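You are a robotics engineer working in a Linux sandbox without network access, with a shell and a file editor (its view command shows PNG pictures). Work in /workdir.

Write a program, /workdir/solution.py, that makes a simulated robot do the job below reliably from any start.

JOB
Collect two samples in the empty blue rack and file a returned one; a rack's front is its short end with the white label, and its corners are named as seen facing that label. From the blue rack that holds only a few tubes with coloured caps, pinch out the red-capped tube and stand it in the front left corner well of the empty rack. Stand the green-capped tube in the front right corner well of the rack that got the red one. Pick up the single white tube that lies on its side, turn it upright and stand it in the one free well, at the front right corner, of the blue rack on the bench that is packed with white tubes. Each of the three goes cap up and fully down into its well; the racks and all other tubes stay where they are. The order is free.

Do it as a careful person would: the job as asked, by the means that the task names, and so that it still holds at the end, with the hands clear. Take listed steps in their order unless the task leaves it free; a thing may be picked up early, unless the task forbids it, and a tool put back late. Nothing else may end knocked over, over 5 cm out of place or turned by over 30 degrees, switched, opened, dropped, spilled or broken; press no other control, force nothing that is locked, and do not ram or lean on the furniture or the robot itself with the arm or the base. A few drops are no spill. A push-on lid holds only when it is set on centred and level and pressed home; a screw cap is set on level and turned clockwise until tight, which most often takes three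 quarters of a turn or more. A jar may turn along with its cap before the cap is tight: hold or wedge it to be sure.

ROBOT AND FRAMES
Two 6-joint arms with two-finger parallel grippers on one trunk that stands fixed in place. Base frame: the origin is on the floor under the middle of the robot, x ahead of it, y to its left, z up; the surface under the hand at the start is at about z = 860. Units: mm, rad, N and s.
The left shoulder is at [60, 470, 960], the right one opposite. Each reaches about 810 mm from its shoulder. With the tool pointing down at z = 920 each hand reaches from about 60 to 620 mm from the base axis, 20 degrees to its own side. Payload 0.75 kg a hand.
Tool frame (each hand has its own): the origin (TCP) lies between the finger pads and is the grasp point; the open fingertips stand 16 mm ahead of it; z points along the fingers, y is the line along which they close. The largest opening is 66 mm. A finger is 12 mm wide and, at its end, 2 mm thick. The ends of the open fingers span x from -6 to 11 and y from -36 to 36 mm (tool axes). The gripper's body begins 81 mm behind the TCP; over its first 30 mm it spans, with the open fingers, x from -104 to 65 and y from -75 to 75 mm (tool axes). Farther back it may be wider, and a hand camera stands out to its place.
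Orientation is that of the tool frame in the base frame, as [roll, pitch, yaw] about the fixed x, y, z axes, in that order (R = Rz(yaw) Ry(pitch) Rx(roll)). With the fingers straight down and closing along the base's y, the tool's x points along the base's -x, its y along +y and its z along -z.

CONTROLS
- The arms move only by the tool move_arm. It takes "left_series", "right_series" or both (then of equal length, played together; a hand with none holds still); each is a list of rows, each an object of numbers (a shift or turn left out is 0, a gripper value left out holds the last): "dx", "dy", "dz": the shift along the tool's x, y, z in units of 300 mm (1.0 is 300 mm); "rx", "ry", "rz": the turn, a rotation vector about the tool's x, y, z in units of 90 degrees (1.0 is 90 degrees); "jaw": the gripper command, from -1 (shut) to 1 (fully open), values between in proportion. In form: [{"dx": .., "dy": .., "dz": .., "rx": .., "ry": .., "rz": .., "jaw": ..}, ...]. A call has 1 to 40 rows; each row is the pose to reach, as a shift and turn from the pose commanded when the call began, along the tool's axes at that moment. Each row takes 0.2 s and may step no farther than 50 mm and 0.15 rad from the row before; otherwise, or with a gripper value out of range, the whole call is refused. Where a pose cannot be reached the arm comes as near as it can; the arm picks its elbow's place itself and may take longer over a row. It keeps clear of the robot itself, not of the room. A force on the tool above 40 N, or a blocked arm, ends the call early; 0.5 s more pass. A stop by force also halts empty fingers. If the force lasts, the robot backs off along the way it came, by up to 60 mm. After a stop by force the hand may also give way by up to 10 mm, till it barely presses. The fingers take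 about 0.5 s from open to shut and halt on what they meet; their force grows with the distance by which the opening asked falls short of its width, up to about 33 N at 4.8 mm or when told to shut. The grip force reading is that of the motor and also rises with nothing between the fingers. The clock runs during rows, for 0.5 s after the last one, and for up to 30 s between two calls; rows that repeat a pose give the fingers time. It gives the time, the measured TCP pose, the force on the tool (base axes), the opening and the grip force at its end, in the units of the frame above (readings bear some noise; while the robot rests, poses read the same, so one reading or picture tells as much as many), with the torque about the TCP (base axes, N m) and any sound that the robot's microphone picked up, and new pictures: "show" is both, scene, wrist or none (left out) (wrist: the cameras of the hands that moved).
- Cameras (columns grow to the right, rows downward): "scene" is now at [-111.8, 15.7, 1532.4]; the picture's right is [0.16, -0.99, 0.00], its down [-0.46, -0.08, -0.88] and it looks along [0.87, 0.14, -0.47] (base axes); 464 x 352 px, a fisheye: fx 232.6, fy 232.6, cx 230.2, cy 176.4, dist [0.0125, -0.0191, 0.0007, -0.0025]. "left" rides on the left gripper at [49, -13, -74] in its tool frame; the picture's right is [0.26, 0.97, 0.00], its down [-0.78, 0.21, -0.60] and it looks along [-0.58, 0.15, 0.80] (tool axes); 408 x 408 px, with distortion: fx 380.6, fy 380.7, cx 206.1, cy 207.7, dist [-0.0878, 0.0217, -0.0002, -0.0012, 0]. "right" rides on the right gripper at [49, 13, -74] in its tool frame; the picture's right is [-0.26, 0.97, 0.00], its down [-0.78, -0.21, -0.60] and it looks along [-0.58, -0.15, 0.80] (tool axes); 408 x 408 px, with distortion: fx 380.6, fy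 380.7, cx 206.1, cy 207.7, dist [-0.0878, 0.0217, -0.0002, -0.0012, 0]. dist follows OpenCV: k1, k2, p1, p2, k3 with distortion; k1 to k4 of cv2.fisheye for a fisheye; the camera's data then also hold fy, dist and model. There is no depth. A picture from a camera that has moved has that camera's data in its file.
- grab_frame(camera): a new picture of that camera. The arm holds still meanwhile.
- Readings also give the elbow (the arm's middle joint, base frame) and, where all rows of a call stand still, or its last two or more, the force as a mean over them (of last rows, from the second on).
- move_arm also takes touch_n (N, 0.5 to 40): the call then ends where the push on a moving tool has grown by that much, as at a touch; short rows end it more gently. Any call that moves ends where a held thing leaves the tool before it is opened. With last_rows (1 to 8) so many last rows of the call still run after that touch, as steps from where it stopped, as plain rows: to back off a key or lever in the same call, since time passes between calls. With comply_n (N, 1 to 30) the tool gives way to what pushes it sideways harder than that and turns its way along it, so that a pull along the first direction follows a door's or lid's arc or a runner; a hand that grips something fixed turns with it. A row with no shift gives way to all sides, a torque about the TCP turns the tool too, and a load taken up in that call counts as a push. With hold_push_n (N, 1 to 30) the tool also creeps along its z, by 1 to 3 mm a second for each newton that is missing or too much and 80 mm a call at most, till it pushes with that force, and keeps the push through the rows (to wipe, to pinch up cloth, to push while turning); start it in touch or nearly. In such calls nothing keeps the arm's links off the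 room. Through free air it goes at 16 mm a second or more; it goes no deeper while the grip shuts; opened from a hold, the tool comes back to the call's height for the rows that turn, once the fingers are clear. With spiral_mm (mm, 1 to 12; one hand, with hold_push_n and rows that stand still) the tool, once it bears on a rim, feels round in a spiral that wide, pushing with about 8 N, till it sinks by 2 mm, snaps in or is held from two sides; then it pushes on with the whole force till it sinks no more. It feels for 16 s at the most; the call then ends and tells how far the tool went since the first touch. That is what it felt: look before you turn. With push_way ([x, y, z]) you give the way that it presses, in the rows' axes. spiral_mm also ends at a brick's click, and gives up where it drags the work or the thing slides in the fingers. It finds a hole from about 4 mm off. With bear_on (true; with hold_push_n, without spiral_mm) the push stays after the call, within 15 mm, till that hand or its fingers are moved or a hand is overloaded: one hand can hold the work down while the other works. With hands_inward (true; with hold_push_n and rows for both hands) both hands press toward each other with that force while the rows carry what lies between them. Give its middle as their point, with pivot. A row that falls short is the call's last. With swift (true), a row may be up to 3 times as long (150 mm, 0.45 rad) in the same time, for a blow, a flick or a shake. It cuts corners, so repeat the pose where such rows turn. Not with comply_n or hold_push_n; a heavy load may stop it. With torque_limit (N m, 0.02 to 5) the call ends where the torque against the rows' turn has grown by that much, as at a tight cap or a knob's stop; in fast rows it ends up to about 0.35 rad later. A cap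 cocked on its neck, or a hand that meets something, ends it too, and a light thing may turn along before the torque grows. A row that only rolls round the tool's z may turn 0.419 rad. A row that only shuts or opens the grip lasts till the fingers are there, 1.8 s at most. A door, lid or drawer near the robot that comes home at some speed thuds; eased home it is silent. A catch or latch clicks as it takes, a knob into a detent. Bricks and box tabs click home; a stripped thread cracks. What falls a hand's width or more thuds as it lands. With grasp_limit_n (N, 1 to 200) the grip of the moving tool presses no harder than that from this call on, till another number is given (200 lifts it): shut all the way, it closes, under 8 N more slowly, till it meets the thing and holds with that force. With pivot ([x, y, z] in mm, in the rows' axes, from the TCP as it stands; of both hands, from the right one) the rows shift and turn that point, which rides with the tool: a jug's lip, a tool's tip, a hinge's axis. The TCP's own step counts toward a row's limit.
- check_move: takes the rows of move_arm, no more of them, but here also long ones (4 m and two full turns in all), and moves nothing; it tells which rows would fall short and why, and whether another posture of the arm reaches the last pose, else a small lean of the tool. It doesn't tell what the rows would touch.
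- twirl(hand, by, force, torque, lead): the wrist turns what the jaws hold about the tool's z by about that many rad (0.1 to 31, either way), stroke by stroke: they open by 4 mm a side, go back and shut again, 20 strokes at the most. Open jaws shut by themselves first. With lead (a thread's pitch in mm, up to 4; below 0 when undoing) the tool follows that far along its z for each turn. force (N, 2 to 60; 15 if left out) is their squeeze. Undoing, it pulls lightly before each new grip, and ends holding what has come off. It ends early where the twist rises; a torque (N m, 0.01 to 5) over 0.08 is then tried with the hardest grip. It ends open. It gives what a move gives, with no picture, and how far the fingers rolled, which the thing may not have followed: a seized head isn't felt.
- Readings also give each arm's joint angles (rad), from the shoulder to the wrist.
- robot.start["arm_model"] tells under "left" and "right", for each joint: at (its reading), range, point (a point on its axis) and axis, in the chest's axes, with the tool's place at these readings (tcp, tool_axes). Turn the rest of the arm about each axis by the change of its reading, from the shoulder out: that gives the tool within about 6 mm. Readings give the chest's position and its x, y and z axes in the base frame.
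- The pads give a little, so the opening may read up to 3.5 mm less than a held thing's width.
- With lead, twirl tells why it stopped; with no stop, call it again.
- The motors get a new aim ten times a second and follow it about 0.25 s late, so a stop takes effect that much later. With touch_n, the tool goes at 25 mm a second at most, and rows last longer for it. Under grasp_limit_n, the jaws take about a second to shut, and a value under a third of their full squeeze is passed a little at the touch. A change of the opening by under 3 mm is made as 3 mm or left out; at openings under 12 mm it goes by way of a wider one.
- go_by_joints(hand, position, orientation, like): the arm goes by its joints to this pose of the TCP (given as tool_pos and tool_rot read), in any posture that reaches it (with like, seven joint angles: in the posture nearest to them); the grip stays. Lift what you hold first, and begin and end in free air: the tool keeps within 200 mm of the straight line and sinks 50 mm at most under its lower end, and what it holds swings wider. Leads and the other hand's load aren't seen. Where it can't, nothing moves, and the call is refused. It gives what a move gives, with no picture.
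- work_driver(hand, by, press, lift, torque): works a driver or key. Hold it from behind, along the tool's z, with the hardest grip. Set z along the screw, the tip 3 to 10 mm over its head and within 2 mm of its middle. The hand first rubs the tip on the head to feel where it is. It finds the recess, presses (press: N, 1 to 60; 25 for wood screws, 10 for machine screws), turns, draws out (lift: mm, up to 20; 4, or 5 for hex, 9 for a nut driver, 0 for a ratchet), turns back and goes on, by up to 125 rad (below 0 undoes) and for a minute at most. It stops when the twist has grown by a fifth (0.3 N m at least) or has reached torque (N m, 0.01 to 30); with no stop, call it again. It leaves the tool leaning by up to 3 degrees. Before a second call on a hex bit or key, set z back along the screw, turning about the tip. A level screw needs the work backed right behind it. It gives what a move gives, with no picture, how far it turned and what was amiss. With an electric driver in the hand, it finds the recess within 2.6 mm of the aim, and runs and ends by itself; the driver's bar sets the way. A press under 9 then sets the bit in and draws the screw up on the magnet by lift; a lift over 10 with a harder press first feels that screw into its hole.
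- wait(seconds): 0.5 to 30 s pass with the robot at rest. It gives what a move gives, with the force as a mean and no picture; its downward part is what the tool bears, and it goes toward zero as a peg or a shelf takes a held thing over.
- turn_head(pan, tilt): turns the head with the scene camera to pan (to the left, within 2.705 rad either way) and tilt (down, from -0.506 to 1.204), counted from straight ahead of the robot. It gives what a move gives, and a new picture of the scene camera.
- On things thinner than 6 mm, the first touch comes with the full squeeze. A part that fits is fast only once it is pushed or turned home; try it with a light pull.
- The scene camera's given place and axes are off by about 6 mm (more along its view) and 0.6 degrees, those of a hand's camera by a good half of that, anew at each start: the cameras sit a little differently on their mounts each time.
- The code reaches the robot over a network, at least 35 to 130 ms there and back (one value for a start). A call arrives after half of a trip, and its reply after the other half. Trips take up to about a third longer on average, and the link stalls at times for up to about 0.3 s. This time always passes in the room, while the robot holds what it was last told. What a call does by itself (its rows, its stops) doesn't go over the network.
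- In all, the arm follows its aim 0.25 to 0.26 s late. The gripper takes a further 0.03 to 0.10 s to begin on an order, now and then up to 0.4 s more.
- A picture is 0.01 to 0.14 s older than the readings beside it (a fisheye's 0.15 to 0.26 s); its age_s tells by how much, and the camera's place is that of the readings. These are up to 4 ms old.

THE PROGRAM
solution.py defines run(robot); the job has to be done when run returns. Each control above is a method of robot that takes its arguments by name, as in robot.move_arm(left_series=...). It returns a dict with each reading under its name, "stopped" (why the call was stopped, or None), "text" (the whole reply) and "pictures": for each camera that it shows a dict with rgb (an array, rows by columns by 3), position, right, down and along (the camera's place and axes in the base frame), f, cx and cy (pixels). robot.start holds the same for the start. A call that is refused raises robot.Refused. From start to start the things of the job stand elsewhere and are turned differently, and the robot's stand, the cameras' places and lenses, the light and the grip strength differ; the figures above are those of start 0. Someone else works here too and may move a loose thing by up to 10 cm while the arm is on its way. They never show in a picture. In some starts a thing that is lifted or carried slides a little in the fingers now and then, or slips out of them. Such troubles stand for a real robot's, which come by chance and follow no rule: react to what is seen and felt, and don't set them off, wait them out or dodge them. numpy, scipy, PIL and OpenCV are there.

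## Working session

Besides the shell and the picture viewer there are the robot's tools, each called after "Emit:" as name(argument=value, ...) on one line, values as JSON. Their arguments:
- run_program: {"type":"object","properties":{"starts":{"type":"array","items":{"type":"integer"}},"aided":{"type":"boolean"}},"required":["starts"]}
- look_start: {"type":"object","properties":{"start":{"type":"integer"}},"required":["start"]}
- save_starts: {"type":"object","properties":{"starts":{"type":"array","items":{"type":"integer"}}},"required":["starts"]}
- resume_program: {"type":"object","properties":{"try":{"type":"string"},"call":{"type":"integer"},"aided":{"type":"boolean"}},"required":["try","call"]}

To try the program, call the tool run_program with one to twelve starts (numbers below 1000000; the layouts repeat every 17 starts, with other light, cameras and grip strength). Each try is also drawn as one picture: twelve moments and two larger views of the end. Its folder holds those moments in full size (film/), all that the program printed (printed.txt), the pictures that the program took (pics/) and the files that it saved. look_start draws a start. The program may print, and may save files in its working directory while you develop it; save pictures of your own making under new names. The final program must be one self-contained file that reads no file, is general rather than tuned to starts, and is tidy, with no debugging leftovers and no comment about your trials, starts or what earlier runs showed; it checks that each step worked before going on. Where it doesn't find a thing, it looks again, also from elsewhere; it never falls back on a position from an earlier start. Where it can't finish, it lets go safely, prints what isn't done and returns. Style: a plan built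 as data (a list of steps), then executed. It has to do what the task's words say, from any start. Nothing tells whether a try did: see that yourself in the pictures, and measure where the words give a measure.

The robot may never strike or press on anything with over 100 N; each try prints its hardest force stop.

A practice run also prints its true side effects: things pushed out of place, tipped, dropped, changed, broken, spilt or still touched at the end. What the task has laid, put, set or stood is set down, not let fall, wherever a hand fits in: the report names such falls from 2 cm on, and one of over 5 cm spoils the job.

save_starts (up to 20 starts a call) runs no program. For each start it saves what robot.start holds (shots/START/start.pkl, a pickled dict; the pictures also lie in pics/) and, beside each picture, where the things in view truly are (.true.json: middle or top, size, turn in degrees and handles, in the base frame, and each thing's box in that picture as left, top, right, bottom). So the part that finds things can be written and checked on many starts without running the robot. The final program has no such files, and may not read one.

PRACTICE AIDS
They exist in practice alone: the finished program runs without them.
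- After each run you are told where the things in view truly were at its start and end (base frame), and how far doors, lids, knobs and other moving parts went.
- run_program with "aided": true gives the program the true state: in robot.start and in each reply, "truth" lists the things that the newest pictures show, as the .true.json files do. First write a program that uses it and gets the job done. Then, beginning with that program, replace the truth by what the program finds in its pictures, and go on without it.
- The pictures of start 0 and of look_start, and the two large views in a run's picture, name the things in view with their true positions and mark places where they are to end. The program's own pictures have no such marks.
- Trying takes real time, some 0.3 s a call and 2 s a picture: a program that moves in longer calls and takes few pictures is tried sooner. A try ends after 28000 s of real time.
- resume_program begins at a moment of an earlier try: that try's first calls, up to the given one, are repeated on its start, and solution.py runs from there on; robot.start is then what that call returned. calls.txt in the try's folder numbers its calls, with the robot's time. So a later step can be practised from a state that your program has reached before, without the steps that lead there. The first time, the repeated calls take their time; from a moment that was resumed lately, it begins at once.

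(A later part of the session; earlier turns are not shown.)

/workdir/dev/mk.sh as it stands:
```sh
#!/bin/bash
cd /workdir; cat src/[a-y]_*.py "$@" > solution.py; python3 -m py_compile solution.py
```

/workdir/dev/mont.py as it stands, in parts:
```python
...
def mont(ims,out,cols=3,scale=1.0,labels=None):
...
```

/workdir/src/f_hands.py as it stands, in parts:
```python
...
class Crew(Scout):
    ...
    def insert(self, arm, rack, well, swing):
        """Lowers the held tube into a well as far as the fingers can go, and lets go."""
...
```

Emit:
run_program(starts=[40,41,42,43,44,45,46,47,48,49,50,51])

```text
start 40: the program ran to its end; ended at 358 s after 215 calls; force stops 0; side effects: none; picture: runs/031_start40/film.png
truly, at the start (base frame, mm): red capped tube middle [471.0, 81.0, 881.0], turned -90.0 degrees; empty rack well a1 top [390.0, 15.0, 862.0], turned 108.0 degrees; green capped tube middle [471.0, 18.0, 881.0], turned -90.0 degrees; empty rack well h1 top [371.0, 75.0, 862.0], turned 108.0 degrees; stray tube middle [360.0, 229.0, 864.0], turned -90.0 degrees; full rack well h1 top [320.0, -152.0, 862.0], turned -90.0 degrees; sample tube middle [320.0, -89.0, 883.0], turned 135.0 degrees; sample tube middle [320.0, -98.0, 883.0], turned 90.0 degrees; sample tube middle [329.0, -89.0, 883.0], turned 180.0 degrees; sample tube middle [320.0, -107.0, 883.0], turned 0.0 degrees; sample tube middle [329.0, -98.0, 883.0], turned 45.0 degrees; sample tube middle [338.0, -89.0, 883.0], turned -90.0 degrees; sample tube middle [329.0, -107.0, 883.0], turned 45.0 degrees; sample tube middle [320.0, -116.0, 883.0], turned 135.0 degrees; sample tube middle [338.0, -98.0, 883.0], turned -45.0 degrees; sample tube middle [347.0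, -89.0, 883.0], turned 180.0 degrees
truly, at the end (base frame, mm): red capped tube middle [389.0, 15.0, 881.0], turned -128.0 degrees; empty rack well a1 top [389.0, 15.0, 862.0], turned 108.0 degrees; green capped tube middle [370.0, 75.0, 881.0], turned -122.0 degrees; empty rack well h1 top [370.0, 75.0, 862.0], turned 108.0 degrees; full rack well h1 top [320.0, -152.0, 862.0], turned -90.0 degrees; sample tube middle [374.0, -152.0, 883.0], turned 90.0 degrees; sample tube middle [383.0, -152.0, 883.0], turned 90.0 degrees; sample tube middle [365.0, -143.0, 883.0], turned -45.0 degrees; sample tube middle [392.0, -152.0, 883.0], turned 0.0 degrees; sample tube middle [374.0, -143.0, 883.0], turned 0.0 degrees; sample tube middle [401.0, -152.0, 883.0], turned 90.0 degrees; sample tube middle [383.0, -143.0, 883.0], turned 135.0 degrees; sample tube middle [356.0, -134.0, 883.0], turned -90.0 degrees; sample tube middle [365.0, -134.0, 883.0], turned 90.0 degrees; sample tube middle [410.0, -152.0, 883.0], turned -135.0 degrees; sample tube middle [392.0, -143.0, 883.0], turned 90.0 degrees
truly, parts that move: clear key slides from 0 (shut) to 2 (open) mm: -0 at the start, -0 to -0 on the way, -0 at the end; scanner hood turns from 0 (shut) to 100 (open) degrees: -0 at the start, -0 to -0 on the way, -0 at the end; covers drawer slides from 0 (shut) to 380 (open) mm: 0 at the start, 0 to 0 on the way, 0 at the end; picker guard slides from 0 (shut) to 300 (open) mm: 0 at the start, 0 to 0 on the way, 0 at the end
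All three tubes stand in their wells.

start 41: the program ran to its end; ended at 366 s after 230 calls; force stops 0; side effects: none; picture: runs/031_start41/film.png
truly, at the start (base frame, mm): red capped tube middle [470.0, 32.0, 881.0], turned -90.0 degrees; empty rack well a1 top [346.0, 68.0, 862.0], turned -156.0 degrees; green capped tube middle [470.0, -31.0, 881.0], turned -90.0 degrees; empty rack well h1 top [288.0, 42.0, 862.0], turned -156.0 degrees; stray tube middle [360.0, 179.0, 864.0], turned -90.0 degrees; full rack well h1 top [320.0, -201.0, 862.0], turned -90.0 degrees; sample tube middle [321.0, -139.0, 883.0], turned 135.0 degrees; sample tube middle [321.0, -148.0, 883.0], turned 90.0 degrees; sample tube middle [330.0, -138.0, 883.0], turned 180.0 degrees; sample tube middle [320.0, -157.0, 883.0], turned 0.0 degrees; sample tube middle [329.0, -148.0, 883.0], turned 45.0 degrees; sample tube middle [321.0, -166.0, 883.0], turned 135.0 degrees; sample tube middle [338.0, -138.0, 883.0], turned -90.0 degrees; sample tube middle [329.0, -157.0, 883.0], turned 45.0 degrees; sample tube middle [338.0, -147.0, 883.0], turned -45.0 degrees; sample tube middle [320.0, -175.0, 883.0], turned 0.0 degrees
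truly, at the end (base frame, mm): red capped tube middle [346.0, 68.0, 881.0], turned -112.0 degrees; empty rack well a1 top [346.0, 68.0, 862.0], turned -157.0 degrees; green capped tube middle [288.0, 42.0, 881.0], turned -114.0 degrees; empty rack well h1 top [288.0, 43.0, 862.0], turned -157.0 degrees; full rack well h1 top [320.0, -201.0, 862.0], turned -90.0 degrees; sample tube middle [329.0, -201.0, 883.0], turned -45.0 degrees; sample tube middle [338.0, -201.0, 883.0], turned -90.0 degrees; sample tube middle [347.0, -201.0, 883.0], turned 0.0 degrees; sample tube middle [320.0, -192.0, 883.0], turned 0.0 degrees; sample tube middle [356.0, -201.0, 883.0], turned -45.0 degrees; sample tube middle [329.0, -192.0, 883.0], turned 180.0 degrees; sample tube middle [338.0, -192.0, 883.0], turned -45.0 degrees; sample tube middle [365.0, -201.0, 883.0], turned 180.0 degrees; sample tube middle [347.0, -192.0, 883.0], turned 0.0 degrees; sample tube middle [374.0, -201.0, 883.0], turned 90.0 degrees; sample tube middle [320.0, -183.0, 883.0], turned 180.0 degrees
truly, parts that move: clear key slides from 0 (shut) to 2 (open) mm: -0 at the start, -0 to -0 on the way, -0 at the end; scan key slides from 0 (shut) to 2 (open) mm: -0 at the start, -0 to -0 on the way, -0 at the end; scanner hood turns from 0 (shut) to 100 (open) degrees: -0 at the start, -0 to -0 on the way, -0 at the end; covers drawer slides from 0 (shut) to 380 (open) mm: 0 at the start, 0 to 0 on the way, 0 at the end; picker guard slides from 0 (shut) to 300 (open) mm: 0 at the start, 0 to 0 on the way, 0 at the end
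The white tube: the lying tube is not where it was.
All three tubes stand in their wells.

start 42: the program ran to its end; ended at 390 s after 258 calls; force stops 1, the hardest at 40 N; side effects: none; picture: runs/031_start42/film.png
truly, at the start (base frame, mm): red capped tube middle [521.0, 31.0, 881.0], turned -90.0 degrees; empty rack well a1 top [386.0, 50.0, 862.0], turned -151.0 degrees; green capped tube middle [520.0, -32.0, 881.0], turned -90.0 degrees; empty rack well h1 top [331.0, 20.0, 862.0], turned -151.0 degrees; stray tube middle [410.0, 179.0, 864.0], turned -90.0 degrees; full rack well h1 top [370.0, -202.0, 862.0], turned -90.0 degrees; sample tube middle [370.0, -139.0, 883.0], turned 135.0 degrees; sample tube middle [370.0, -148.0, 883.0], turned 90.0 degrees; sample tube middle [379.0, -139.0, 883.0], turned 180.0 degrees; sample tube middle [370.0, -157.0, 883.0], turned 0.0 degrees; sample tube middle [379.0, -148.0, 883.0], turned 45.0 degrees; sample tube middle [388.0, -139.0, 883.0], turned -90.0 degrees; sample tube middle [370.0, -166.0, 883.0], turned 135.0 degrees; sample tube middle [379.0, -157.0, 883.0], turned 45.0 degrees; sample tube middle [388.0, -148.0, 883.0], turned -45.0 degrees; sample tube middle [370.0, -175.0, 883.0], turned 0.0 degrees
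truly, at the end (base frame, mm): red capped tube middle [385.0, 51.0, 881.0], turned -128.0 degrees; empty rack well a1 top [386.0, 51.0, 862.0], turned -151.0 degrees; green capped tube middle [331.0, 21.0, 881.0], turned -114.0 degrees; empty rack well h1 top [330.0, 21.0, 862.0], turned -151.0 degrees; stray tube middle [371.0, -202.0, 883.0], turned 175.0 degrees; full rack well h1 top [371.0, -203.0, 862.0], turned -90.0 degrees; sample tube middle [380.0, -202.0, 883.0], turned -45.0 degrees; sample tube middle [371.0, -194.0, 883.0], turned 0.0 degrees; sample tube middle [389.0, -202.0, 883.0], turned -90.0 degrees; sample tube middle [380.0, -193.0, 883.0], turned -180.0 degrees; sample tube middle [398.0, -202.0, 883.0], turned 0.0 degrees; sample tube middle [371.0, -185.0, 883.0], turned -180.0 degrees; sample tube middle [389.0, -193.0, 883.0], turned -45.0 degrees; sample tube middle [407.0, -202.0, 883.0], turned -45.0 degrees; sample tube middle [380.0, -184.0, 883.0], turned 135.0 degrees; sample tube middle [398.0, -193.0, 883.0], turned 0.0 degrees
truly, parts that move: scan key slides from 0 (shut) to 2 (open) mm: -0 at the start, -0 to -0 on the way, -0 at the end; clear key slides from 0 (shut) to 2 (open) mm: -0 at the start, -0 to -0 on the way, -0 at the end; covers drawer slides from 0 (shut) to 380 (open) mm: 0 at the start, 0 to 0 on the way, 0 at the end; picker guard slides from 0 (shut) to 300 (open) mm: 0 at the start, 0 to 0 on the way, 0 at the end; spare racks drawer slides from 0 (shut) to 380 (open) mm: 0 at the start, 0 to 0 on the way, 0 at the end; scanner hood turns from 0 (shut) to 100 (open) degrees: -0 at the start, -0 to -0 on the way, -0 at the end
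The green tube: the tube has slid in the fingers.
The white tube: the fingers did not close on the tube.
All three tubes stand in their wells.

start 43: the program ran to its end; ended at 342 s after 208 calls; force stops 0; side effects: none; picture: runs/031_start43/film.png
truly, at the start (base frame, mm): red capped tube middle [520.0, 82.0, 881.0], turned -90.0 degrees; empty rack well a1 top [335.0, 66.0, 862.0], turned -77.0 degrees; green capped tube middle [520.0, 19.0, 881.0], turned -90.0 degrees; empty rack well h1 top [349.0, 5.0, 862.0], turned -77.0 degrees; stray tube middle [410.0, 229.0, 864.0], turned -90.0 degrees; full rack well h1 top [370.0, -151.0, 862.0], turned -90.0 degrees; sample tube middle [370.0, -107.0, 883.0], turned 0.0 degrees; sample tube middle [371.0, -116.0, 883.0], turned 135.0 degrees; sample tube middle [371.0, -98.0, 883.0], turned 90.0 degrees; sample tube middle [370.0, -125.0, 883.0], turned 0.0 degrees; sample tube middle [371.0, -89.0, 883.0], turned 135.0 degrees; sample tube middle [371.0, -133.0, 883.0], turned 180.0 degrees; sample tube middle [370.0, -143.0, 883.0], turned 0.0 degrees; sample tube middle [379.0, -107.0, 883.0], turned 45.0 degrees; sample tube middle [380.0, -116.0, 883.0], turned 135.0 degrees; sample tube middle [379.0, -98.0, 883.0], turned 45.0 degrees
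truly, at the end (base frame, mm): red capped tube middle [334.0, 66.0, 881.0], turned -76.0 degrees; empty rack well a1 top [334.0, 65.0, 862.0], turned -76.0 degrees; green capped tube middle [349.0, 5.0, 881.0], turned -30.0 degrees; empty rack well h1 top [349.0, 4.0, 862.0], turned -76.0 degrees; stray tube middle [371.0, -152.0, 883.0], turned 145.0 degrees; full rack well h1 top [371.0, -152.0, 862.0], turned -90.0 degrees; sample tube middle [380.0, -152.0, 883.0], turned -45.0 degrees; sample tube middle [389.0, -152.0, 883.0], turned -90.0 degrees; sample tube middle [370.0, -143.0, 883.0], turned 0.0 degrees; sample tube middle [398.0, -152.0, 883.0], turned 0.0 degrees; sample tube middle [379.0, -143.0, 883.0], turned -180.0 degrees; sample tube middle [407.0, -152.0, 883.0], turned -45.0 degrees; sample tube middle [388.0, -143.0, 883.0], turned -45.0 degrees; sample tube middle [370.0, -134.0, 883.0], turned -180.0 degrees; sample tube middle [416.0, -152.0, 883.0], turned -180.0 degrees; sample tube middle [397.0, -143.0, 883.0], turned 0.0 degrees
truly, parts that move: clear key slides from 0 (shut) to 2 (open) mm: -0 at the start, -0 to -0 on the way, -0 at the end; scan key slides from 0 (shut) to 2 (open) mm: -0 at the start, -0 to -0 on the way, -0 at the end; scanner hood turns from 0 (shut) to 100 (open) degrees: -0 at the start, -0 to -0 on the way, -0 at the end; covers drawer slides from 0 (shut) to 380 (open) mm: 0 at the start, 0 to 0 on the way, 0 at the end; picker guard slides from 0 (shut) to 300 (open) mm: 0 at the start, 0 to 0 on the way, 0 at the end; tube count dial turns from 0 (shut) to 150 (open) degrees: 0 at the start, 0 to 0 on the way, 0 at the end
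All three tubes stand in their wells.

start 44: the program ran to its end; ended at 363 s after 237 calls; force stops 0; side effects: none; picture: runs/031_start44/film.png
truly, at the start (base frame, mm): red capped tube middle [470.0, 32.0, 881.0], turned -90.0 degrees; empty rack well a1 top [336.0, -36.0, 862.0], turned 53.0 degrees; green capped tube middle [470.0, -31.0, 881.0], turned -90.0 degrees; empty rack well h1 top [374.0, 14.0, 862.0], turned 53.0 degrees; stray tube middle [360.0, 179.0, 864.0], turned -90.0 degrees; full rack well h1 top [320.0, -201.0, 862.0], turned -90.0 degrees; sample tube middle [321.0, -139.0, 883.0], turned 135.0 degrees; sample tube middle [321.0, -148.0, 883.0], turned 90.0 degrees; sample tube middle [330.0, -138.0, 883.0], turned 180.0 degrees; sample tube middle [320.0, -157.0, 883.0], turned 0.0 degrees; sample tube middle [329.0, -148.0, 883.0], turned 45.0 degrees; sample tube middle [338.0, -138.0, 883.0], turned -90.0 degrees; sample tube middle [321.0, -166.0, 883.0], turned 135.0 degrees; sample tube middle [329.0, -157.0, 883.0], turned 45.0 degrees; sample tube middle [338.0, -147.0, 883.0], turned -45.0 degrees; sample tube middle [330.0, -166.0, 883.0], turned 135.0 degrees
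truly, at the end (base frame, mm): red capped tube middle [337.0, -35.0, 881.0], turned -97.0 degrees; empty rack well a1 top [336.0, -35.0, 862.0], turned 53.0 degrees; green capped tube middle [375.0, 16.0, 881.0], turned -41.0 degrees; empty rack well h1 top [374.0, 16.0, 862.0], turned 53.0 degrees; full rack well h1 top [320.0, -202.0, 862.0], turned -90.0 degrees; sample tube middle [356.0, -202.0, 883.0], turned -45.0 degrees; sample tube middle [365.0, -202.0, 883.0], turned -180.0 degrees; sample tube middle [374.0, -202.0, 883.0], turned 90.0 degrees; sample tube middle [356.0, -193.0, 883.0], turned -90.0 degrees; sample tube middle [383.0, -202.0, 883.0], turned 90.0 degrees; sample tube middle [365.0, -193.0, 883.0], turned -45.0 degrees; sample tube middle [347.0, -184.0, 883.0], turned -90.0 degrees; sample tube middle [374.0, -193.0, 883.0], turned 0.0 degrees; sample tube middle [392.0, -202.0, 883.0], turned 0.0 degrees; sample tube middle [356.0, -184.0, 883.0], turned -90.0 degrees; sample tube middle [383.0, -193.0, 883.0], turned 135.0 degrees
truly, parts that move: clear key slides from 0 (shut) to 2 (open) mm: -0 at the start, -0 to -0 on the way, -0 at the end; scan key slides from 0 (shut) to 2 (open) mm: -0 at the start, -0 to -0 on the way, -0 at the end; scanner hood turns from 0 (shut) to 100 (open) degrees: -0 at the start, -0 to -0 on the way, -0 at the end; covers drawer slides from 0 (shut) to 380 (open) mm: 0 at the start, 0 to 0 on the way, 0 at the end; picker guard slides from 0 (shut) to 300 (open) mm: 0 at the start, 0 to 0 on the way, 0 at the end
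The red tube: the tube landed on the well's rim.
All three tubes stand in their wells.

start 45: the program ran to its end; ended at 339 s after 214 calls; force stops 0; side effects: none; picture: runs/031_start45/film.png
truly, at the start (base frame, mm): red capped tube middle [521.0, 81.0, 881.0], turned -90.0 degrees; empty rack well a1 top [422.0, 10.0, 862.0], turned 68.0 degrees; green capped tube middle [521.0, 18.0, 881.0], turned -90.0 degrees; empty rack well h1 top [446.0, 69.0, 862.0], turned 68.0 degrees; stray tube middle [410.0, 229.0, 864.0], turned -90.0 degrees; full rack well h1 top [370.0, -152.0, 862.0], turned -90.0 degrees; sample tube middle [370.0, -89.0, 883.0], turned 135.0 degrees; sample tube middle [370.0, -98.0, 883.0], turned 90.0 degrees; sample tube middle [370.0, -107.0, 883.0], turned 0.0 degrees; sample tube middle [370.0, -116.0, 883.0], turned 135.0 degrees; sample tube middle [370.0, -125.0, 883.0], turned 0.0 degrees; sample tube middle [379.0, -89.0, 883.0], turned 180.0 degrees; sample tube middle [379.0, -98.0, 883.0], turned 45.0 degrees; sample tube middle [379.0, -107.0, 883.0], turned 45.0 degrees; sample tube middle [370.0, -134.0, 883.0], turned 180.0 degrees; sample tube middle [379.0, -116.0, 883.0], turned 135.0 degrees
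truly, at the end (base frame, mm): red capped tube middle [422.0, 10.0, 881.0], turned -109.0 degrees; empty rack well a1 top [422.0, 10.0, 862.0], turned 68.0 degrees; green capped tube middle [446.0, 69.0, 881.0], turned -141.0 degrees; empty rack well h1 top [446.0, 69.0, 862.0], turned 68.0 degrees; full rack well h1 top [370.0, -152.0, 862.0], turned -90.0 degrees; sample tube middle [460.0, -152.0, 883.0], turned -135.0 degrees; sample tube middle [451.0, -143.0, 883.0], turned 45.0 degrees; sample tube middle [442.0, -134.0, 883.0], turned -135.0 degrees; sample tube middle [469.0, -152.0, 883.0], turned -45.0 degrees; sample tube middle [460.0, -143.0, 883.0], turned -45.0 degrees; sample tube middle [433.0, -125.0, 883.0], turned -135.0 degrees; sample tube middle [451.0, -134.0, 883.0], turned -45.0 degrees; sample tube middle [469.0, -143.0, 883.0], turned -180.0 degrees; sample tube middle [442.0, -125.0, 883.0], turned -135.0 degrees; full rack middle [420.0, -120.0, 872.0], turned -90.0 degrees; sample tube middle [460.0, -134.0, 883.0], turned 90.0 degrees
truly, parts that move: scan key slides from 0 (shut) to 2 (open) mm: -0 at the start, -0 to -0 on the way, -0 at the end; scanner hood turns from 0 (shut) to 100 (open) degrees: -0 at the start, -0 to -0 on the way, -0 at the end; covers drawer slides from 0 (shut) to 380 (open) mm: 0 at the start, 0 to 0 on the way, 0 at the end; picker guard slides from 0 (shut) to 300 (open) mm: 0 at the start, 0 to 0 on the way, 0 at the end; clear key slides from 0 (shut) to 2 (open) mm: -0 at the start, -0 to -0 on the way, -0 at the end
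All three tubes stand in their wells.

start 46: the program ran to its end; ended at 429 s after 259 calls; force stops 0; side effects: none; picture: runs/031_start46/film.png
truly, at the start (base frame, mm): red capped tube middle [470.0, -18.0, 881.0], turned -90.0 degrees; empty rack well a1 top [313.0, -92.0, 862.0], turned 34.0 degrees; empty rack well h1 top [365.0, -56.0, 862.0], turned 34.0 degrees; stray tube middle [360.0, 129.0, 864.0], turned -90.0 degrees; full rack well h1 top [320.0, -251.0, 862.0], turned -90.0 degrees; empty tube rack middle [311.0, -33.0, 872.0], turned 34.0 degrees; sample tube middle [321.0, -198.0, 883.0], turned 90.0 degrees; sample tube middle [320.0, -207.0, 883.0], turned 0.0 degrees; sample tube middle [321.0, -189.0, 883.0], turned 135.0 degrees; sample tube middle [321.0, -216.0, 883.0], turned 135.0 degrees; sample tube middle [329.0, -198.0, 883.0], turned 45.0 degrees; sample tube middle [329.0, -207.0, 883.0], turned 45.0 degrees; sample tube middle [330.0, -188.0, 883.0], turned 180.0 degrees; sample tube middle [330.0, -216.0, 883.0], turned 135.0 degrees; sample tube middle [320.0, -225.0, 883.0], turned 0.0 degrees; sample tube middle [338.0, -197.0, 883.0], turned -45.0 degrees
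truly, at the end (base frame, mm): red capped tube middle [311.0, -92.0, 881.0], turned -42.0 degrees; empty rack well a1 top [311.0, -92.0, 862.0], turned 34.0 degrees; green capped tube middle [363.0, -57.0, 881.0], turned -6.0 degrees; empty rack well h1 top [363.0, -57.0, 862.0], turned 34.0 degrees; stray tube middle [320.0, -251.0, 883.0], turned 132.0 degrees; full rack well h1 top [320.0, -251.0, 862.0], turned -90.0 degrees; sample tube middle [329.0, -251.0, 883.0], turned -45.0 degrees; sample tube middle [338.0, -251.0, 883.0], turned -90.0 degrees; sample tube middle [347.0, -251.0, 883.0], turned 0.0 degrees; sample tube middle [320.0, -242.0, 883.0], turned 0.0 degrees; sample tube middle [329.0, -242.0, 883.0], turned 180.0 degrees; sample tube middle [356.0, -251.0, 883.0], turned -45.0 degrees; sample tube middle [338.0, -242.0, 883.0], turned -45.0 degrees; sample tube middle [365.0, -252.0, 883.0], turned 180.0 degrees; sample tube middle [347.0, -242.0, 883.0], turned 0.0 degrees; sample tube middle [320.0, -233.0, 883.0], turned 180.0 degrees
truly, parts that move: scanner hood turns from 0 (shut) to 100 (open) degrees: -0 at the start, -0 to -0 on the way, -0 at the end; clear key slides from 0 (shut) to 2 (open) mm: -0 at the start, -0 to -0 on the way, -0 at the end; scan key slides from 0 (shut) to 2 (open) mm: -0 at the start, -0 to -0 on the way, -0 at the end; covers drawer slides from 0 (shut) to 380 (open) mm: 0 at the start, 0 to 0 on the way, 0 at the end
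The red tube: the tube landed on the well's rim.
All three tubes stand in their wells.

start 47: the program ran to its end; ended at 369 s after 241 calls; force stops 0; side effects: none; picture: runs/031_start47/film.png
truly, at the start (base frame, mm): empty rack well a1 top [265.0, -17.0, 862.0], turned -73.0 degrees; empty rack well h1 top [284.0, -78.0, 862.0], turned -73.0 degrees; full rack well h1 top [320.0, -252.0, 862.0], turned -90.0 degrees; sample tube middle [338.0, -243.0, 883.0], turned -45.0 degrees; sample tube middle [329.0, -243.0, 883.0], turned 180.0 degrees; sample tube middle [338.0, -252.0, 883.0], turned -90.0 degrees; sample tube middle [338.0, -234.0, 883.0], turned 180.0 degrees; sample tube middle [329.0, -252.0, 883.0], turned -45.0 degrees; sample tube middle [347.0, -243.0, 883.0], turned 0.0 degrees; sample tube middle [329.0, -234.0, 883.0], turned 135.0 degrees; sample tube middle [347.0, -252.0, 883.0], turned 0.0 degrees; sample tube middle [347.0, -234.0, 883.0], turned -90.0 degrees; sample tube middle [320.0, -243.0, 883.0], turned 0.0 degrees; sample tube middle [320.0, -234.0, 883.0], turned 180.0 degrees; sample tube middle [338.0, -225.0, 883.0], turned -90.0 degrees; sample tube middle [329.0, -225.0, 883.0], turned 135.0 degrees
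truly, at the end (base frame, mm): empty rack well a1 top [265.0, -16.0, 862.0], turned -74.0 degrees; green capped tube middle [283.0, -76.0, 881.0], turned -74.0 degrees; empty rack well h1 top [283.0, -76.0, 862.0], turned -74.0 degrees; stray tube middle [320.0, -251.0, 883.0], turned -91.0 degrees; full rack well h1 top [320.0, -251.0, 862.0], turned -90.0 degrees; sample tube middle [329.0, -251.0, 883.0], turned -45.0 degrees; sample tube middle [338.0, -251.0, 883.0], turned -90.0 degrees; sample tube middle [320.0, -242.0, 883.0], turned 0.0 degrees; sample tube middle [347.0, -251.0, 883.0], turned 0.0 degrees; sample tube middle [329.0, -242.0, 883.0], turned 180.0 degrees; sample tube middle [338.0, -242.0, 883.0], turned -45.0 degrees; sample tube middle [356.0, -251.0, 883.0], turned -45.0 degrees; sample tube middle [320.0, -233.0, 883.0], turned 180.0 degrees; sample tube middle [347.0, -242.0, 883.0], turned 0.0 degrees; sample tube middle [365.0, -251.0, 883.0], turned 180.0 degrees; sample tube middle [329.0, -233.0, 883.0], turned 135.0 degrees
truly, parts that move: scan key slides from 0 (shut) to 2 (open) mm: -0 at the start, -0 to -0 on the way, -0 at the end; scanner hood turns from 0 (shut) to 100 (open) degrees: -0 at the start, -0 to -0 on the way, -0 at the end; covers drawer slides from 0 (shut) to 380 (open) mm: 0 at the start, 0 to 0 on the way, 0 at the end; clear key slides from 0 (shut) to 2 (open) mm: -0 at the start, -0 to -0 on the way, -0 at the end
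The green tube: the tube landed on the well's rim.
All three tubes stand in their wells.

start 48: the program ran to its end; ended at 338 s after 208 calls; force stops 0; side effects: none; picture: runs/031_start48/film.png
truly, at the start (base frame, mm): red capped tube middle [521.0, 31.0, 881.0], turned -90.0 degrees; empty rack well a1 top [415.0, 66.0, 862.0], turned -165.0 degrees; green capped tube middle [520.0, -32.0, 881.0], turned -90.0 degrees; empty rack well h1 top [355.0, 49.0, 862.0], turned -165.0 degrees; stray tube middle [410.0, 179.0, 864.0], turned -90.0 degrees; full rack well h1 top [370.0, -202.0, 862.0], turned -90.0 degrees; sample tube middle [370.0, -139.0, 883.0], turned 135.0 degrees; sample tube middle [370.0, -148.0, 883.0], turned 90.0 degrees; sample tube middle [379.0, -139.0, 883.0], turned 180.0 degrees; sample tube middle [370.0, -157.0, 883.0], turned 0.0 degrees; sample tube middle [379.0, -148.0, 883.0], turned 45.0 degrees; sample tube middle [370.0, -166.0, 883.0], turned 135.0 degrees; sample tube middle [388.0, -139.0, 883.0], turned -90.0 degrees; sample tube middle [379.0, -157.0, 883.0], turned 45.0 degrees; sample tube middle [388.0, -148.0, 883.0], turned -45.0 degrees; sample tube middle [370.0, -175.0, 883.0], turned 0.0 degrees
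truly, at the end (base frame, mm): red capped tube middle [416.0, 66.0, 881.0], turned -138.0 degrees; empty rack well a1 top [416.0, 66.0, 862.0], turned -165.0 degrees; green capped tube middle [355.0, 50.0, 881.0], turned -107.0 degrees; empty rack well h1 top [355.0, 50.0, 862.0], turned -165.0 degrees; full rack well h1 top [371.0, -202.0, 862.0], turned -90.0 degrees; sample tube middle [416.0, -202.0, 883.0], turned -180.0 degrees; sample tube middle [425.0, -202.0, 883.0], turned 90.0 degrees; sample tube middle [415.0, -193.0, 883.0], turned -45.0 degrees; sample tube middle [406.0, -184.0, 883.0], turned -90.0 degrees; sample tube middle [434.0, -202.0, 883.0], turned 90.0 degrees; sample tube middle [424.0, -193.0, 883.0], turned 0.0 degrees; sample tube middle [397.0, -175.0, 883.0], turned -180.0 degrees; sample tube middle [415.0, -184.0, 883.0], turned 90.0 degrees; sample tube middle [443.0, -202.0, 883.0], turned 0.0 degrees; sample tube middle [406.0, -175.0, 883.0], turned 0.0 degrees; sample tube middle [433.0, -193.0, 883.0], turned 135.0 degrees
truly, parts that move: scan key slides from 0 (shut) to 2 (open) mm: -0 at the start, -0 to -0 on the way, -0 at the end; clear key slides from 0 (shut) to 2 (open) mm: -0 at the start, -0 to -0 on the way, -0 at the end; scanner hood turns from 0 (shut) to 100 (open) degrees: -0 at the start, -0 to -0 on the way, -0 at the end; covers drawer slides from 0 (shut) to 380 (open) mm: 0 at the start, 0 to 0 on the way, 0 at the end
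All three tubes stand in their wells.

start 49: the program ran to its end; ended at 356 s after 230 calls; force stops 0; side effects: none; picture: runs/031_start49/film.png
truly, at the start (base frame, mm): empty rack well a1 top [444.0, -27.0, 862.0], turned 97.0 degrees; green capped tube middle [520.0, -31.0, 881.0], turned -90.0 degrees; empty rack well h1 top [436.0, 35.0, 862.0], turned 97.0 degrees; stray tube middle [410.0, 179.0, 864.0], turned -90.0 degrees; full rack well h1 top [370.0, -201.0, 862.0], turned -90.0 degrees; sample tube middle [371.0, -139.0, 883.0], turned 135.0 degrees; sample tube middle [371.0, -148.0, 883.0], turned 90.0 degrees; sample tube middle [370.0, -157.0, 883.0], turned 0.0 degrees; sample tube middle [371.0, -166.0, 883.0], turned 135.0 degrees; sample tube middle [380.0, -138.0, 883.0], turned 180.0 degrees; sample tube middle [379.0, -148.0, 883.0], turned 45.0 degrees; sample tube middle [379.0, -157.0, 883.0], turned 45.0 degrees; sample tube middle [370.0, -175.0, 883.0], turned 0.0 degrees; sample tube middle [380.0, -166.0, 883.0], turned 135.0 degrees; sample tube middle [371.0, -183.0, 883.0], turned 180.0 degrees; sample tube middle [388.0, -138.0, 883.0], turned -90.0 degrees
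truly, at the end (base frame, mm): red capped tube middle [443.0, -26.0, 881.0], turned -68.0 degrees; empty rack well a1 top [443.0, -26.0, 862.0], turned 97.0 degrees; green capped tube middle [435.0, 37.0, 881.0], turned -64.0 degrees; empty rack well h1 top [435.0, 37.0, 862.0], turned 97.0 degrees; full rack well h1 top [371.0, -202.0, 862.0], turned -90.0 degrees; sample tube middle [434.0, -201.0, 883.0], turned 90.0 degrees; sample tube middle [443.0, -201.0, 883.0], turned 0.0 degrees; sample tube middle [434.0, -192.0, 883.0], turned 135.0 degrees; sample tube middle [425.0, -183.0, 883.0], turned 0.0 degrees; sample tube middle [452.0, -201.0, 883.0], turned 90.0 degrees; sample tube middle [443.0, -192.0, 883.0], turned 90.0 degrees; sample tube middle [434.0, -183.0, 883.0], turned 45.0 degrees; sample tube middle [425.0, -174.0, 883.0], turned 90.0 degrees; sample tube middle [461.0, -201.0, 883.0], turned -135.0 degrees; sample tube middle [452.0, -192.0, 883.0], turned 45.0 degrees; sample tube middle [416.0, -165.0, 883.0], turned 90.0 degrees
truly, parts that move: scan key slides from 0 (shut) to 2 (open) mm: -0 at the start, -0 to -0 on the way, -0 at the end; clear key slides from 0 (shut) to 2 (open) mm: -0 at the start, -0 to -0 on the way, -0 at the end; scanner hood turns from 0 (shut) to 100 (open) degrees: -0 at the start, -0 to -0 on the way, -0 at the end; covers drawer slides from 0 (shut) to 380 (open) mm: 0 at the start, 0 to 0 on the way, 0 at the end
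The red tube: the tube landed on the well's rim.
All three tubes stand in their wells.

start 50: the program ran to its end; ended at 414 s after 244 calls; force stops 0; side effects: none; picture: runs/031_start50/film.png
truly, at the start (base frame, mm): red capped tube middle [470.0, 32.0, 881.0], turned -90.0 degrees; empty rack well a1 top [386.0, -30.0, 862.0], turned 78.0 degrees; green capped tube middle [470.0, -31.0, 881.0], turned -90.0 degrees; empty rack well h1 top [399.0, 31.0, 862.0], turned 78.0 degrees; stray tube middle [360.0, 179.0, 864.0], turned -90.0 degrees; full rack well h1 top [320.0, -201.0, 862.0], turned -90.0 degrees; sample tube middle [321.0, -139.0, 883.0], turned 135.0 degrees; sample tube middle [321.0, -148.0, 883.0], turned 90.0 degrees; sample tube middle [330.0, -138.0, 883.0], turned 180.0 degrees; sample tube middle [320.0, -157.0, 883.0], turned 0.0 degrees; sample tube middle [329.0, -148.0, 883.0], turned 45.0 degrees; sample tube middle [338.0, -138.0, 883.0], turned -90.0 degrees; sample tube middle [329.0, -157.0, 883.0], turned 45.0 degrees; sample tube middle [321.0, -166.0, 883.0], turned 135.0 degrees; sample tube middle [338.0, -147.0, 883.0], turned -45.0 degrees; sample tube middle [348.0, -138.0, 883.0], turned 180.0 degrees
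truly, at the end (base frame, mm): red capped tube middle [386.0, -30.0, 881.0], turned -119.0 degrees; empty rack well a1 top [386.0, -30.0, 862.0], turned 78.0 degrees; green capped tube middle [399.0, 31.0, 881.0], turned -60.0 degrees; empty rack well h1 top [400.0, 31.0, 862.0], turned 78.0 degrees; full rack well h1 top [321.0, -202.0, 862.0], turned -90.0 degrees; sample tube middle [384.0, -202.0, 883.0], turned 90.0 degrees; sample tube middle [393.0, -202.0, 883.0], turned 0.0 degrees; sample tube middle [384.0, -193.0, 883.0], turned 135.0 degrees; sample tube middle [402.0, -201.0, 883.0], turned 90.0 degrees; sample tube middle [393.0, -193.0, 883.0], turned 90.0 degrees; sample tube middle [411.0, -201.0, 883.0], turned -135.0 degrees; sample tube middle [384.0, -184.0, 883.0], turned 45.0 degrees; sample tube middle [402.0, -192.0, 883.0], turned 45.0 degrees; sample tube middle [420.0, -201.0, 883.0], turned -45.0 degrees; sample tube middle [393.0, -183.0, 883.0], turned -135.0 degrees; sample tube middle [375.0, -175.0, 883.0], turned 90.0 degrees
truly, parts that move: clear key slides from 0 (shut) to 2 (open) mm: -0 at the start, -0 to -0 on the way, -0 at the end; scan key slides from 0 (shut) to 2 (open) mm: -0 at the start, -0 to -0 on the way, -0 at the end; scanner hood turns from 0 (shut) to 100 (open) degrees: -0 at the start, -0 to -0 on the way, -0 at the end; covers drawer slides from 0 (shut) to 380 (open) mm: 0 at the start, 0 to 0 on the way, 0 at the end; picker guard slides from 0 (shut) to 300 (open) mm: 0 at the start, 0 to 0 on the way, 0 at the end
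All three tubes stand in their wells.

start 51: the program ran to its end; ended at 457 s after 279 calls; force stops 0; side effects: none; picture: runs/031_start51/film.png
truly, at the start (base frame, mm): red capped tube middle [521.0, 31.0, 881.0], turned -90.0 degrees; empty rack well a1 top [410.0, 57.0, 862.0], turned 170.0 degrees; green capped tube middle [520.0, -32.0, 881.0], turned -90.0 degrees; empty rack well h1 top [348.0, 68.0, 862.0], turned 170.0 degrees; stray tube middle [410.0, 179.0, 864.0], turned -90.0 degrees; full rack well h1 top [370.0, -202.0, 862.0], turned -90.0 degrees; sample tube middle [370.0, -139.0, 883.0], turned 135.0 degrees; sample tube middle [370.0, -148.0, 883.0], turned 90.0 degrees; sample tube middle [379.0, -139.0, 883.0], turned 180.0 degrees; sample tube middle [370.0, -157.0, 883.0], turned 0.0 degrees; sample tube middle [379.0, -148.0, 883.0], turned 45.0 degrees; sample tube middle [388.0, -139.0, 883.0], turned -90.0 degrees; sample tube middle [370.0, -166.0, 883.0], turned 135.0 degrees; sample tube middle [379.0, -157.0, 883.0], turned 45.0 degrees; sample tube middle [388.0, -148.0, 883.0], turned -45.0 degrees; sample tube middle [370.0, -175.0, 883.0], turned 0.0 degrees
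truly, at the end (base frame, mm): red capped tube middle [406.0, 52.0, 881.0], turned -155.0 degrees; empty rack well a1 top [407.0, 52.0, 862.0], turned 173.0 degrees; green capped tube middle [344.0, 59.0, 881.0], turned -94.0 degrees; empty rack well h1 top [344.0, 60.0, 862.0], turned 173.0 degrees; full rack well h1 top [370.0, -202.0, 862.0], turned -90.0 degrees; sample tube middle [388.0, -202.0, 883.0], turned -90.0 degrees; sample tube middle [379.0, -193.0, 883.0], turned -180.0 degrees; sample tube middle [397.0, -202.0, 883.0], turned 0.0 degrees; sample tube middle [370.0, -184.0, 883.0], turned -180.0 degrees; sample tube middle [388.0, -193.0, 883.0], turned -45.0 degrees; sample tube middle [406.0, -202.0, 883.0], turned -45.0 degrees; sample tube middle [379.0, -184.0, 883.0], turned 135.0 degrees; sample tube middle [397.0, -193.0, 883.0], turned 0.0 degrees; sample tube middle [415.0, -202.0, 883.0], turned -180.0 degrees; sample tube middle [388.0, -184.0, 883.0], turned -180.0 degrees; sample tube middle [370.0, -175.0, 883.0], turned 0.0 degrees
truly, parts that move: scan key slides from 0 (shut) to 2 (open) mm: -0 at the start, -0 to -0 on the way, -0 at the end; clear key slides from 0 (shut) to 2 (open) mm: -0 at the start, -0 to -0 on the way, -0 at the end; covers drawer slides from 0 (shut) to 380 (open) mm: 0 at the start, 0 to 0 on the way, 0 at the end; scanner hood turns from 0 (shut) to 100 (open) degrees: -0 at the start, -0 to -0 on the way, -0 at the end; picker guard slides from 0 (shut) to 300 (open) mm: 0 at the start, 0 to 0 on the way, 0 at the end
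The green tube: the rack has been moved.
The green tube: the rack has been moved.
All three tubes stand in their wells.
```

```bash
cd /workdir; ls runs/031_start40 runs/031_start40/film; ls runs/031_start40/pics | tail -12; tail -25 runs/031_start40/calls.txt | cut -c1-200; cat dev/mont.py
```

```text
runs/031_start40:
calls.txt
film
film.png
pics
printed.txt
solution.py

runs/031_start40/film:
00_0s.png
01_24s.png
02_44s.png
03_74s.png
04_93s.png
05_117s.png
06_140s.png
07_174s.png
08_204s.png
09_256s.png
10_302s.png
11_358s.png
228_left.json
228_left.png
229_right.json
229_right.png
237_left.json
237_left.png
245_right.json
245_right.png
248_left.json
248_left.png
250_left.json
250_left.png
191 320.3 s move_arm
192 321.1 s move_arm
193 322.0 s move_arm
194 323.2 s move_arm
195 324.2 s move_arm
196 325.1 s move_arm
197 325.9 s move_arm
198 326.7 s move_arm
199 327.7 s move_arm
200 328.8 s move_arm
201 329.6 s move_arm
202 330.7 s move_arm
203 332.1 s move_arm
204 333.6 s move_arm
205 334.6 s move_arm
206 339.2 s move_arm
207 340.9 s move_arm
208 341.7 s move_arm
209 345.2 s move_arm
210 348.9 s move_arm
211 349.7 s move_arm
212 351.8 s move_arm
213 352.6 s move_arm
214 356.6 s move_arm
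215 357.6 s move_arm
import sys,cv2,numpy as np,glob
def mont(ims,out,cols=3,scale=1.0,labels=None):
    o=[]
    for i,im in enumerate(ims):
        if scale!=1: im=cv2.resize(im,None,fx=scale,fy=scale,interpolation=cv2.INTER_CUBIC)
        im=np.ascontiguousarray(im)
        if labels: cv2.putText(im,labels[i],(3,14),0,0.5,(0,255,255),1)
        o.append(im)
    h=max(i.shape[0] for i in o); w=max(i.shape[1] for i in o)
    rows=(len(o)+cols-1)//cols
    M=np.zeros((rows*h,cols*w,3),np.uint8)
    for i,im in enumerate(o): M[i//cols*h:i//cols*h+im.shape[0],i%cols*w:i%cols*w+im.shape[1]]=im
    cv2.imwrite(out,M)
if __name__=='__main__':
    d=sys.argv[1]; cols=int(sys.argv[2]); sc=float(sys.argv[3])
    fs=[sorted(glob.glob(f'{d}/pics/{a}*.png'))[0] for a in sys.argv[4:]]
    mont([cv2.imread(f)[::-1,::-1] if 'scene' not in f else cv2.imread(f) for f in fs],'dev/m.png',cols,sc,[f.split('/')[-1] for f in fs])
```

```bash
cd /workdir; cat > dev/endpics.py <<'E'
# usage: endpics.py RUN  -> for each start: crop of the packed rack's last look and of the empty rack's last look
import sys,glob,cv2,numpy as np
sys.path.insert(0,'/workdir/dev'); from mont import mont
ims=[];lab=[]
for d in sorted(glob.glob(f'/workdir/runs/{sys.argv[1]}_start*'),key=lambda d:int(d.split('start')[-1])):
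    fs=sorted([f for f in glob.glob(d+'/pics/*.png') if 'scene' not in f],key=lambda f:int(f.split('/')[-1].split('_')[0]))
    for f in (fs[-3],fs[-1]):
        a=cv2.imread(f)[::-1,::-1]; a=(255*(a/255.)**0.8).astype(np.uint8)
        ims.append(a[70:390,30:378]); lab.append(d.split('start')[-1]+' '+f.split('/')[-1][:-4])
mont(ims,'/workdir/dev/m.png',6,0.85,lab)
E
python3 dev/endpics.py 031
```

```text
(no output)
```

View /workdir/dev/m.png

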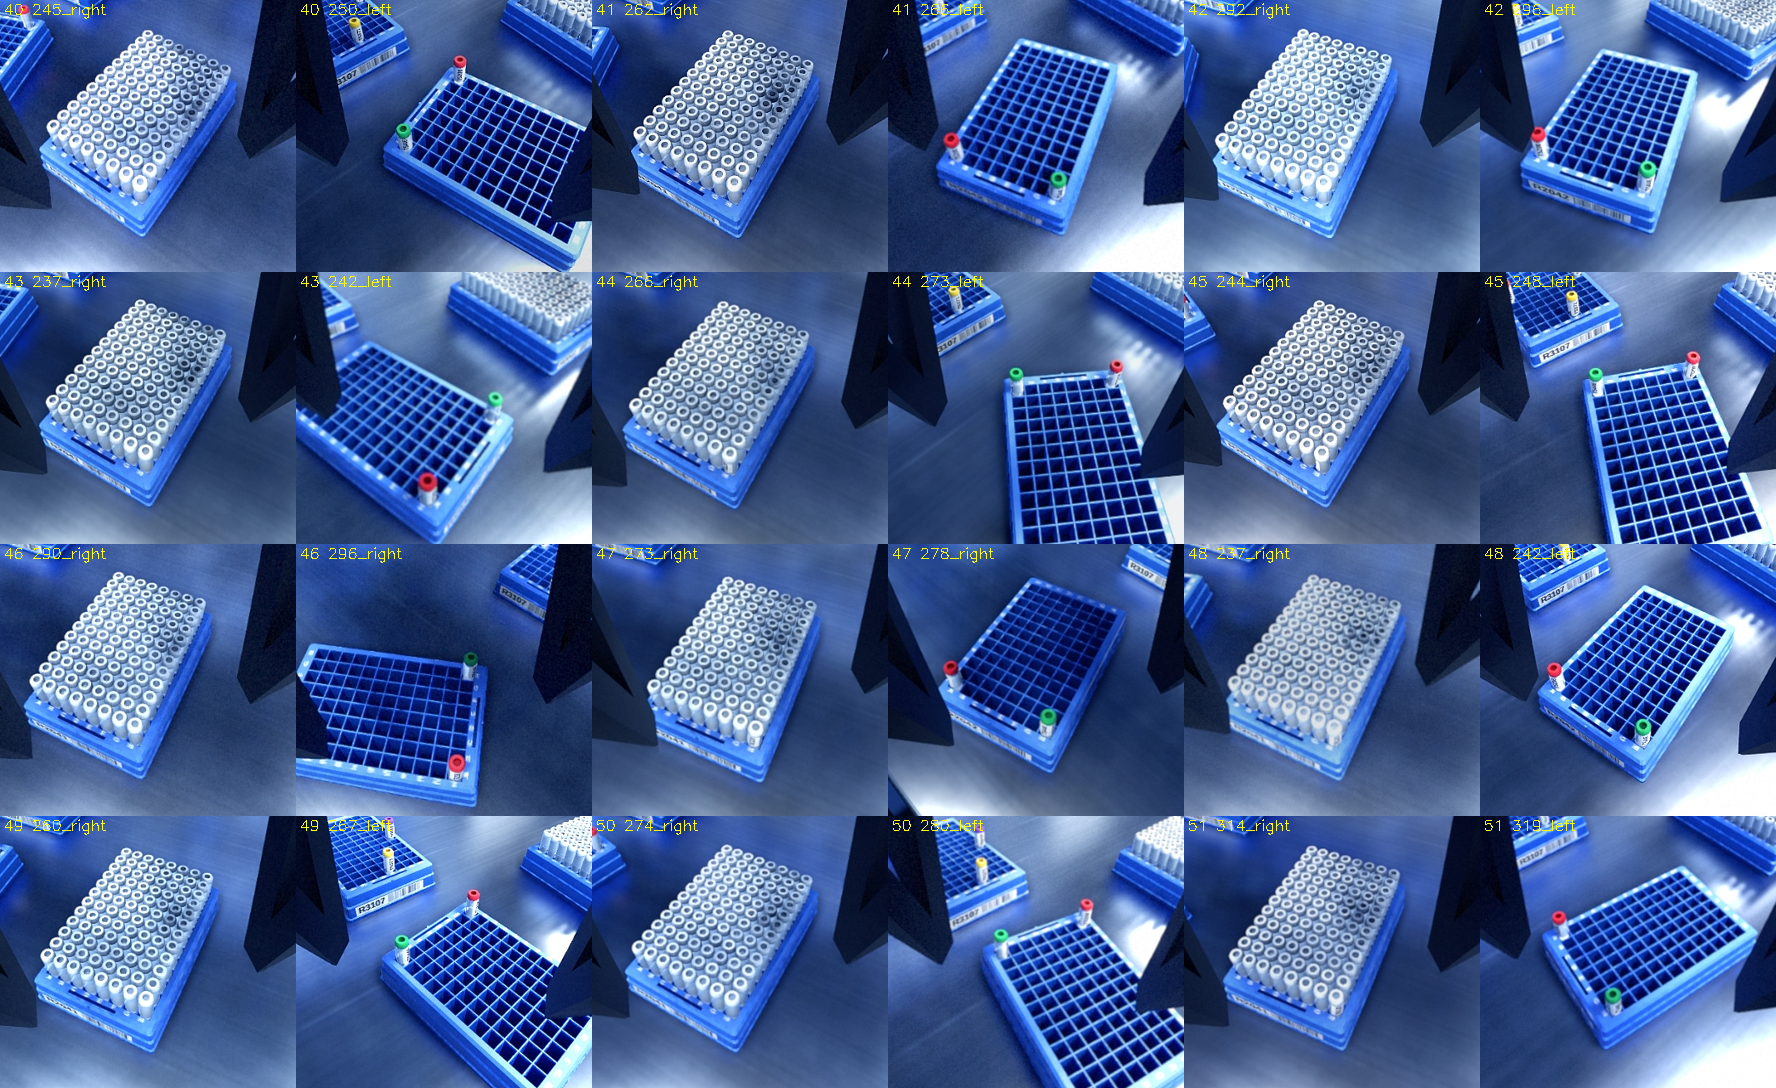

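```bash
cd /workdir; cp solution.py dev/final_031.py; cp -r src dev/src_031; dev/mk.sh dev/dbg.py
```

```text
(no output)
```

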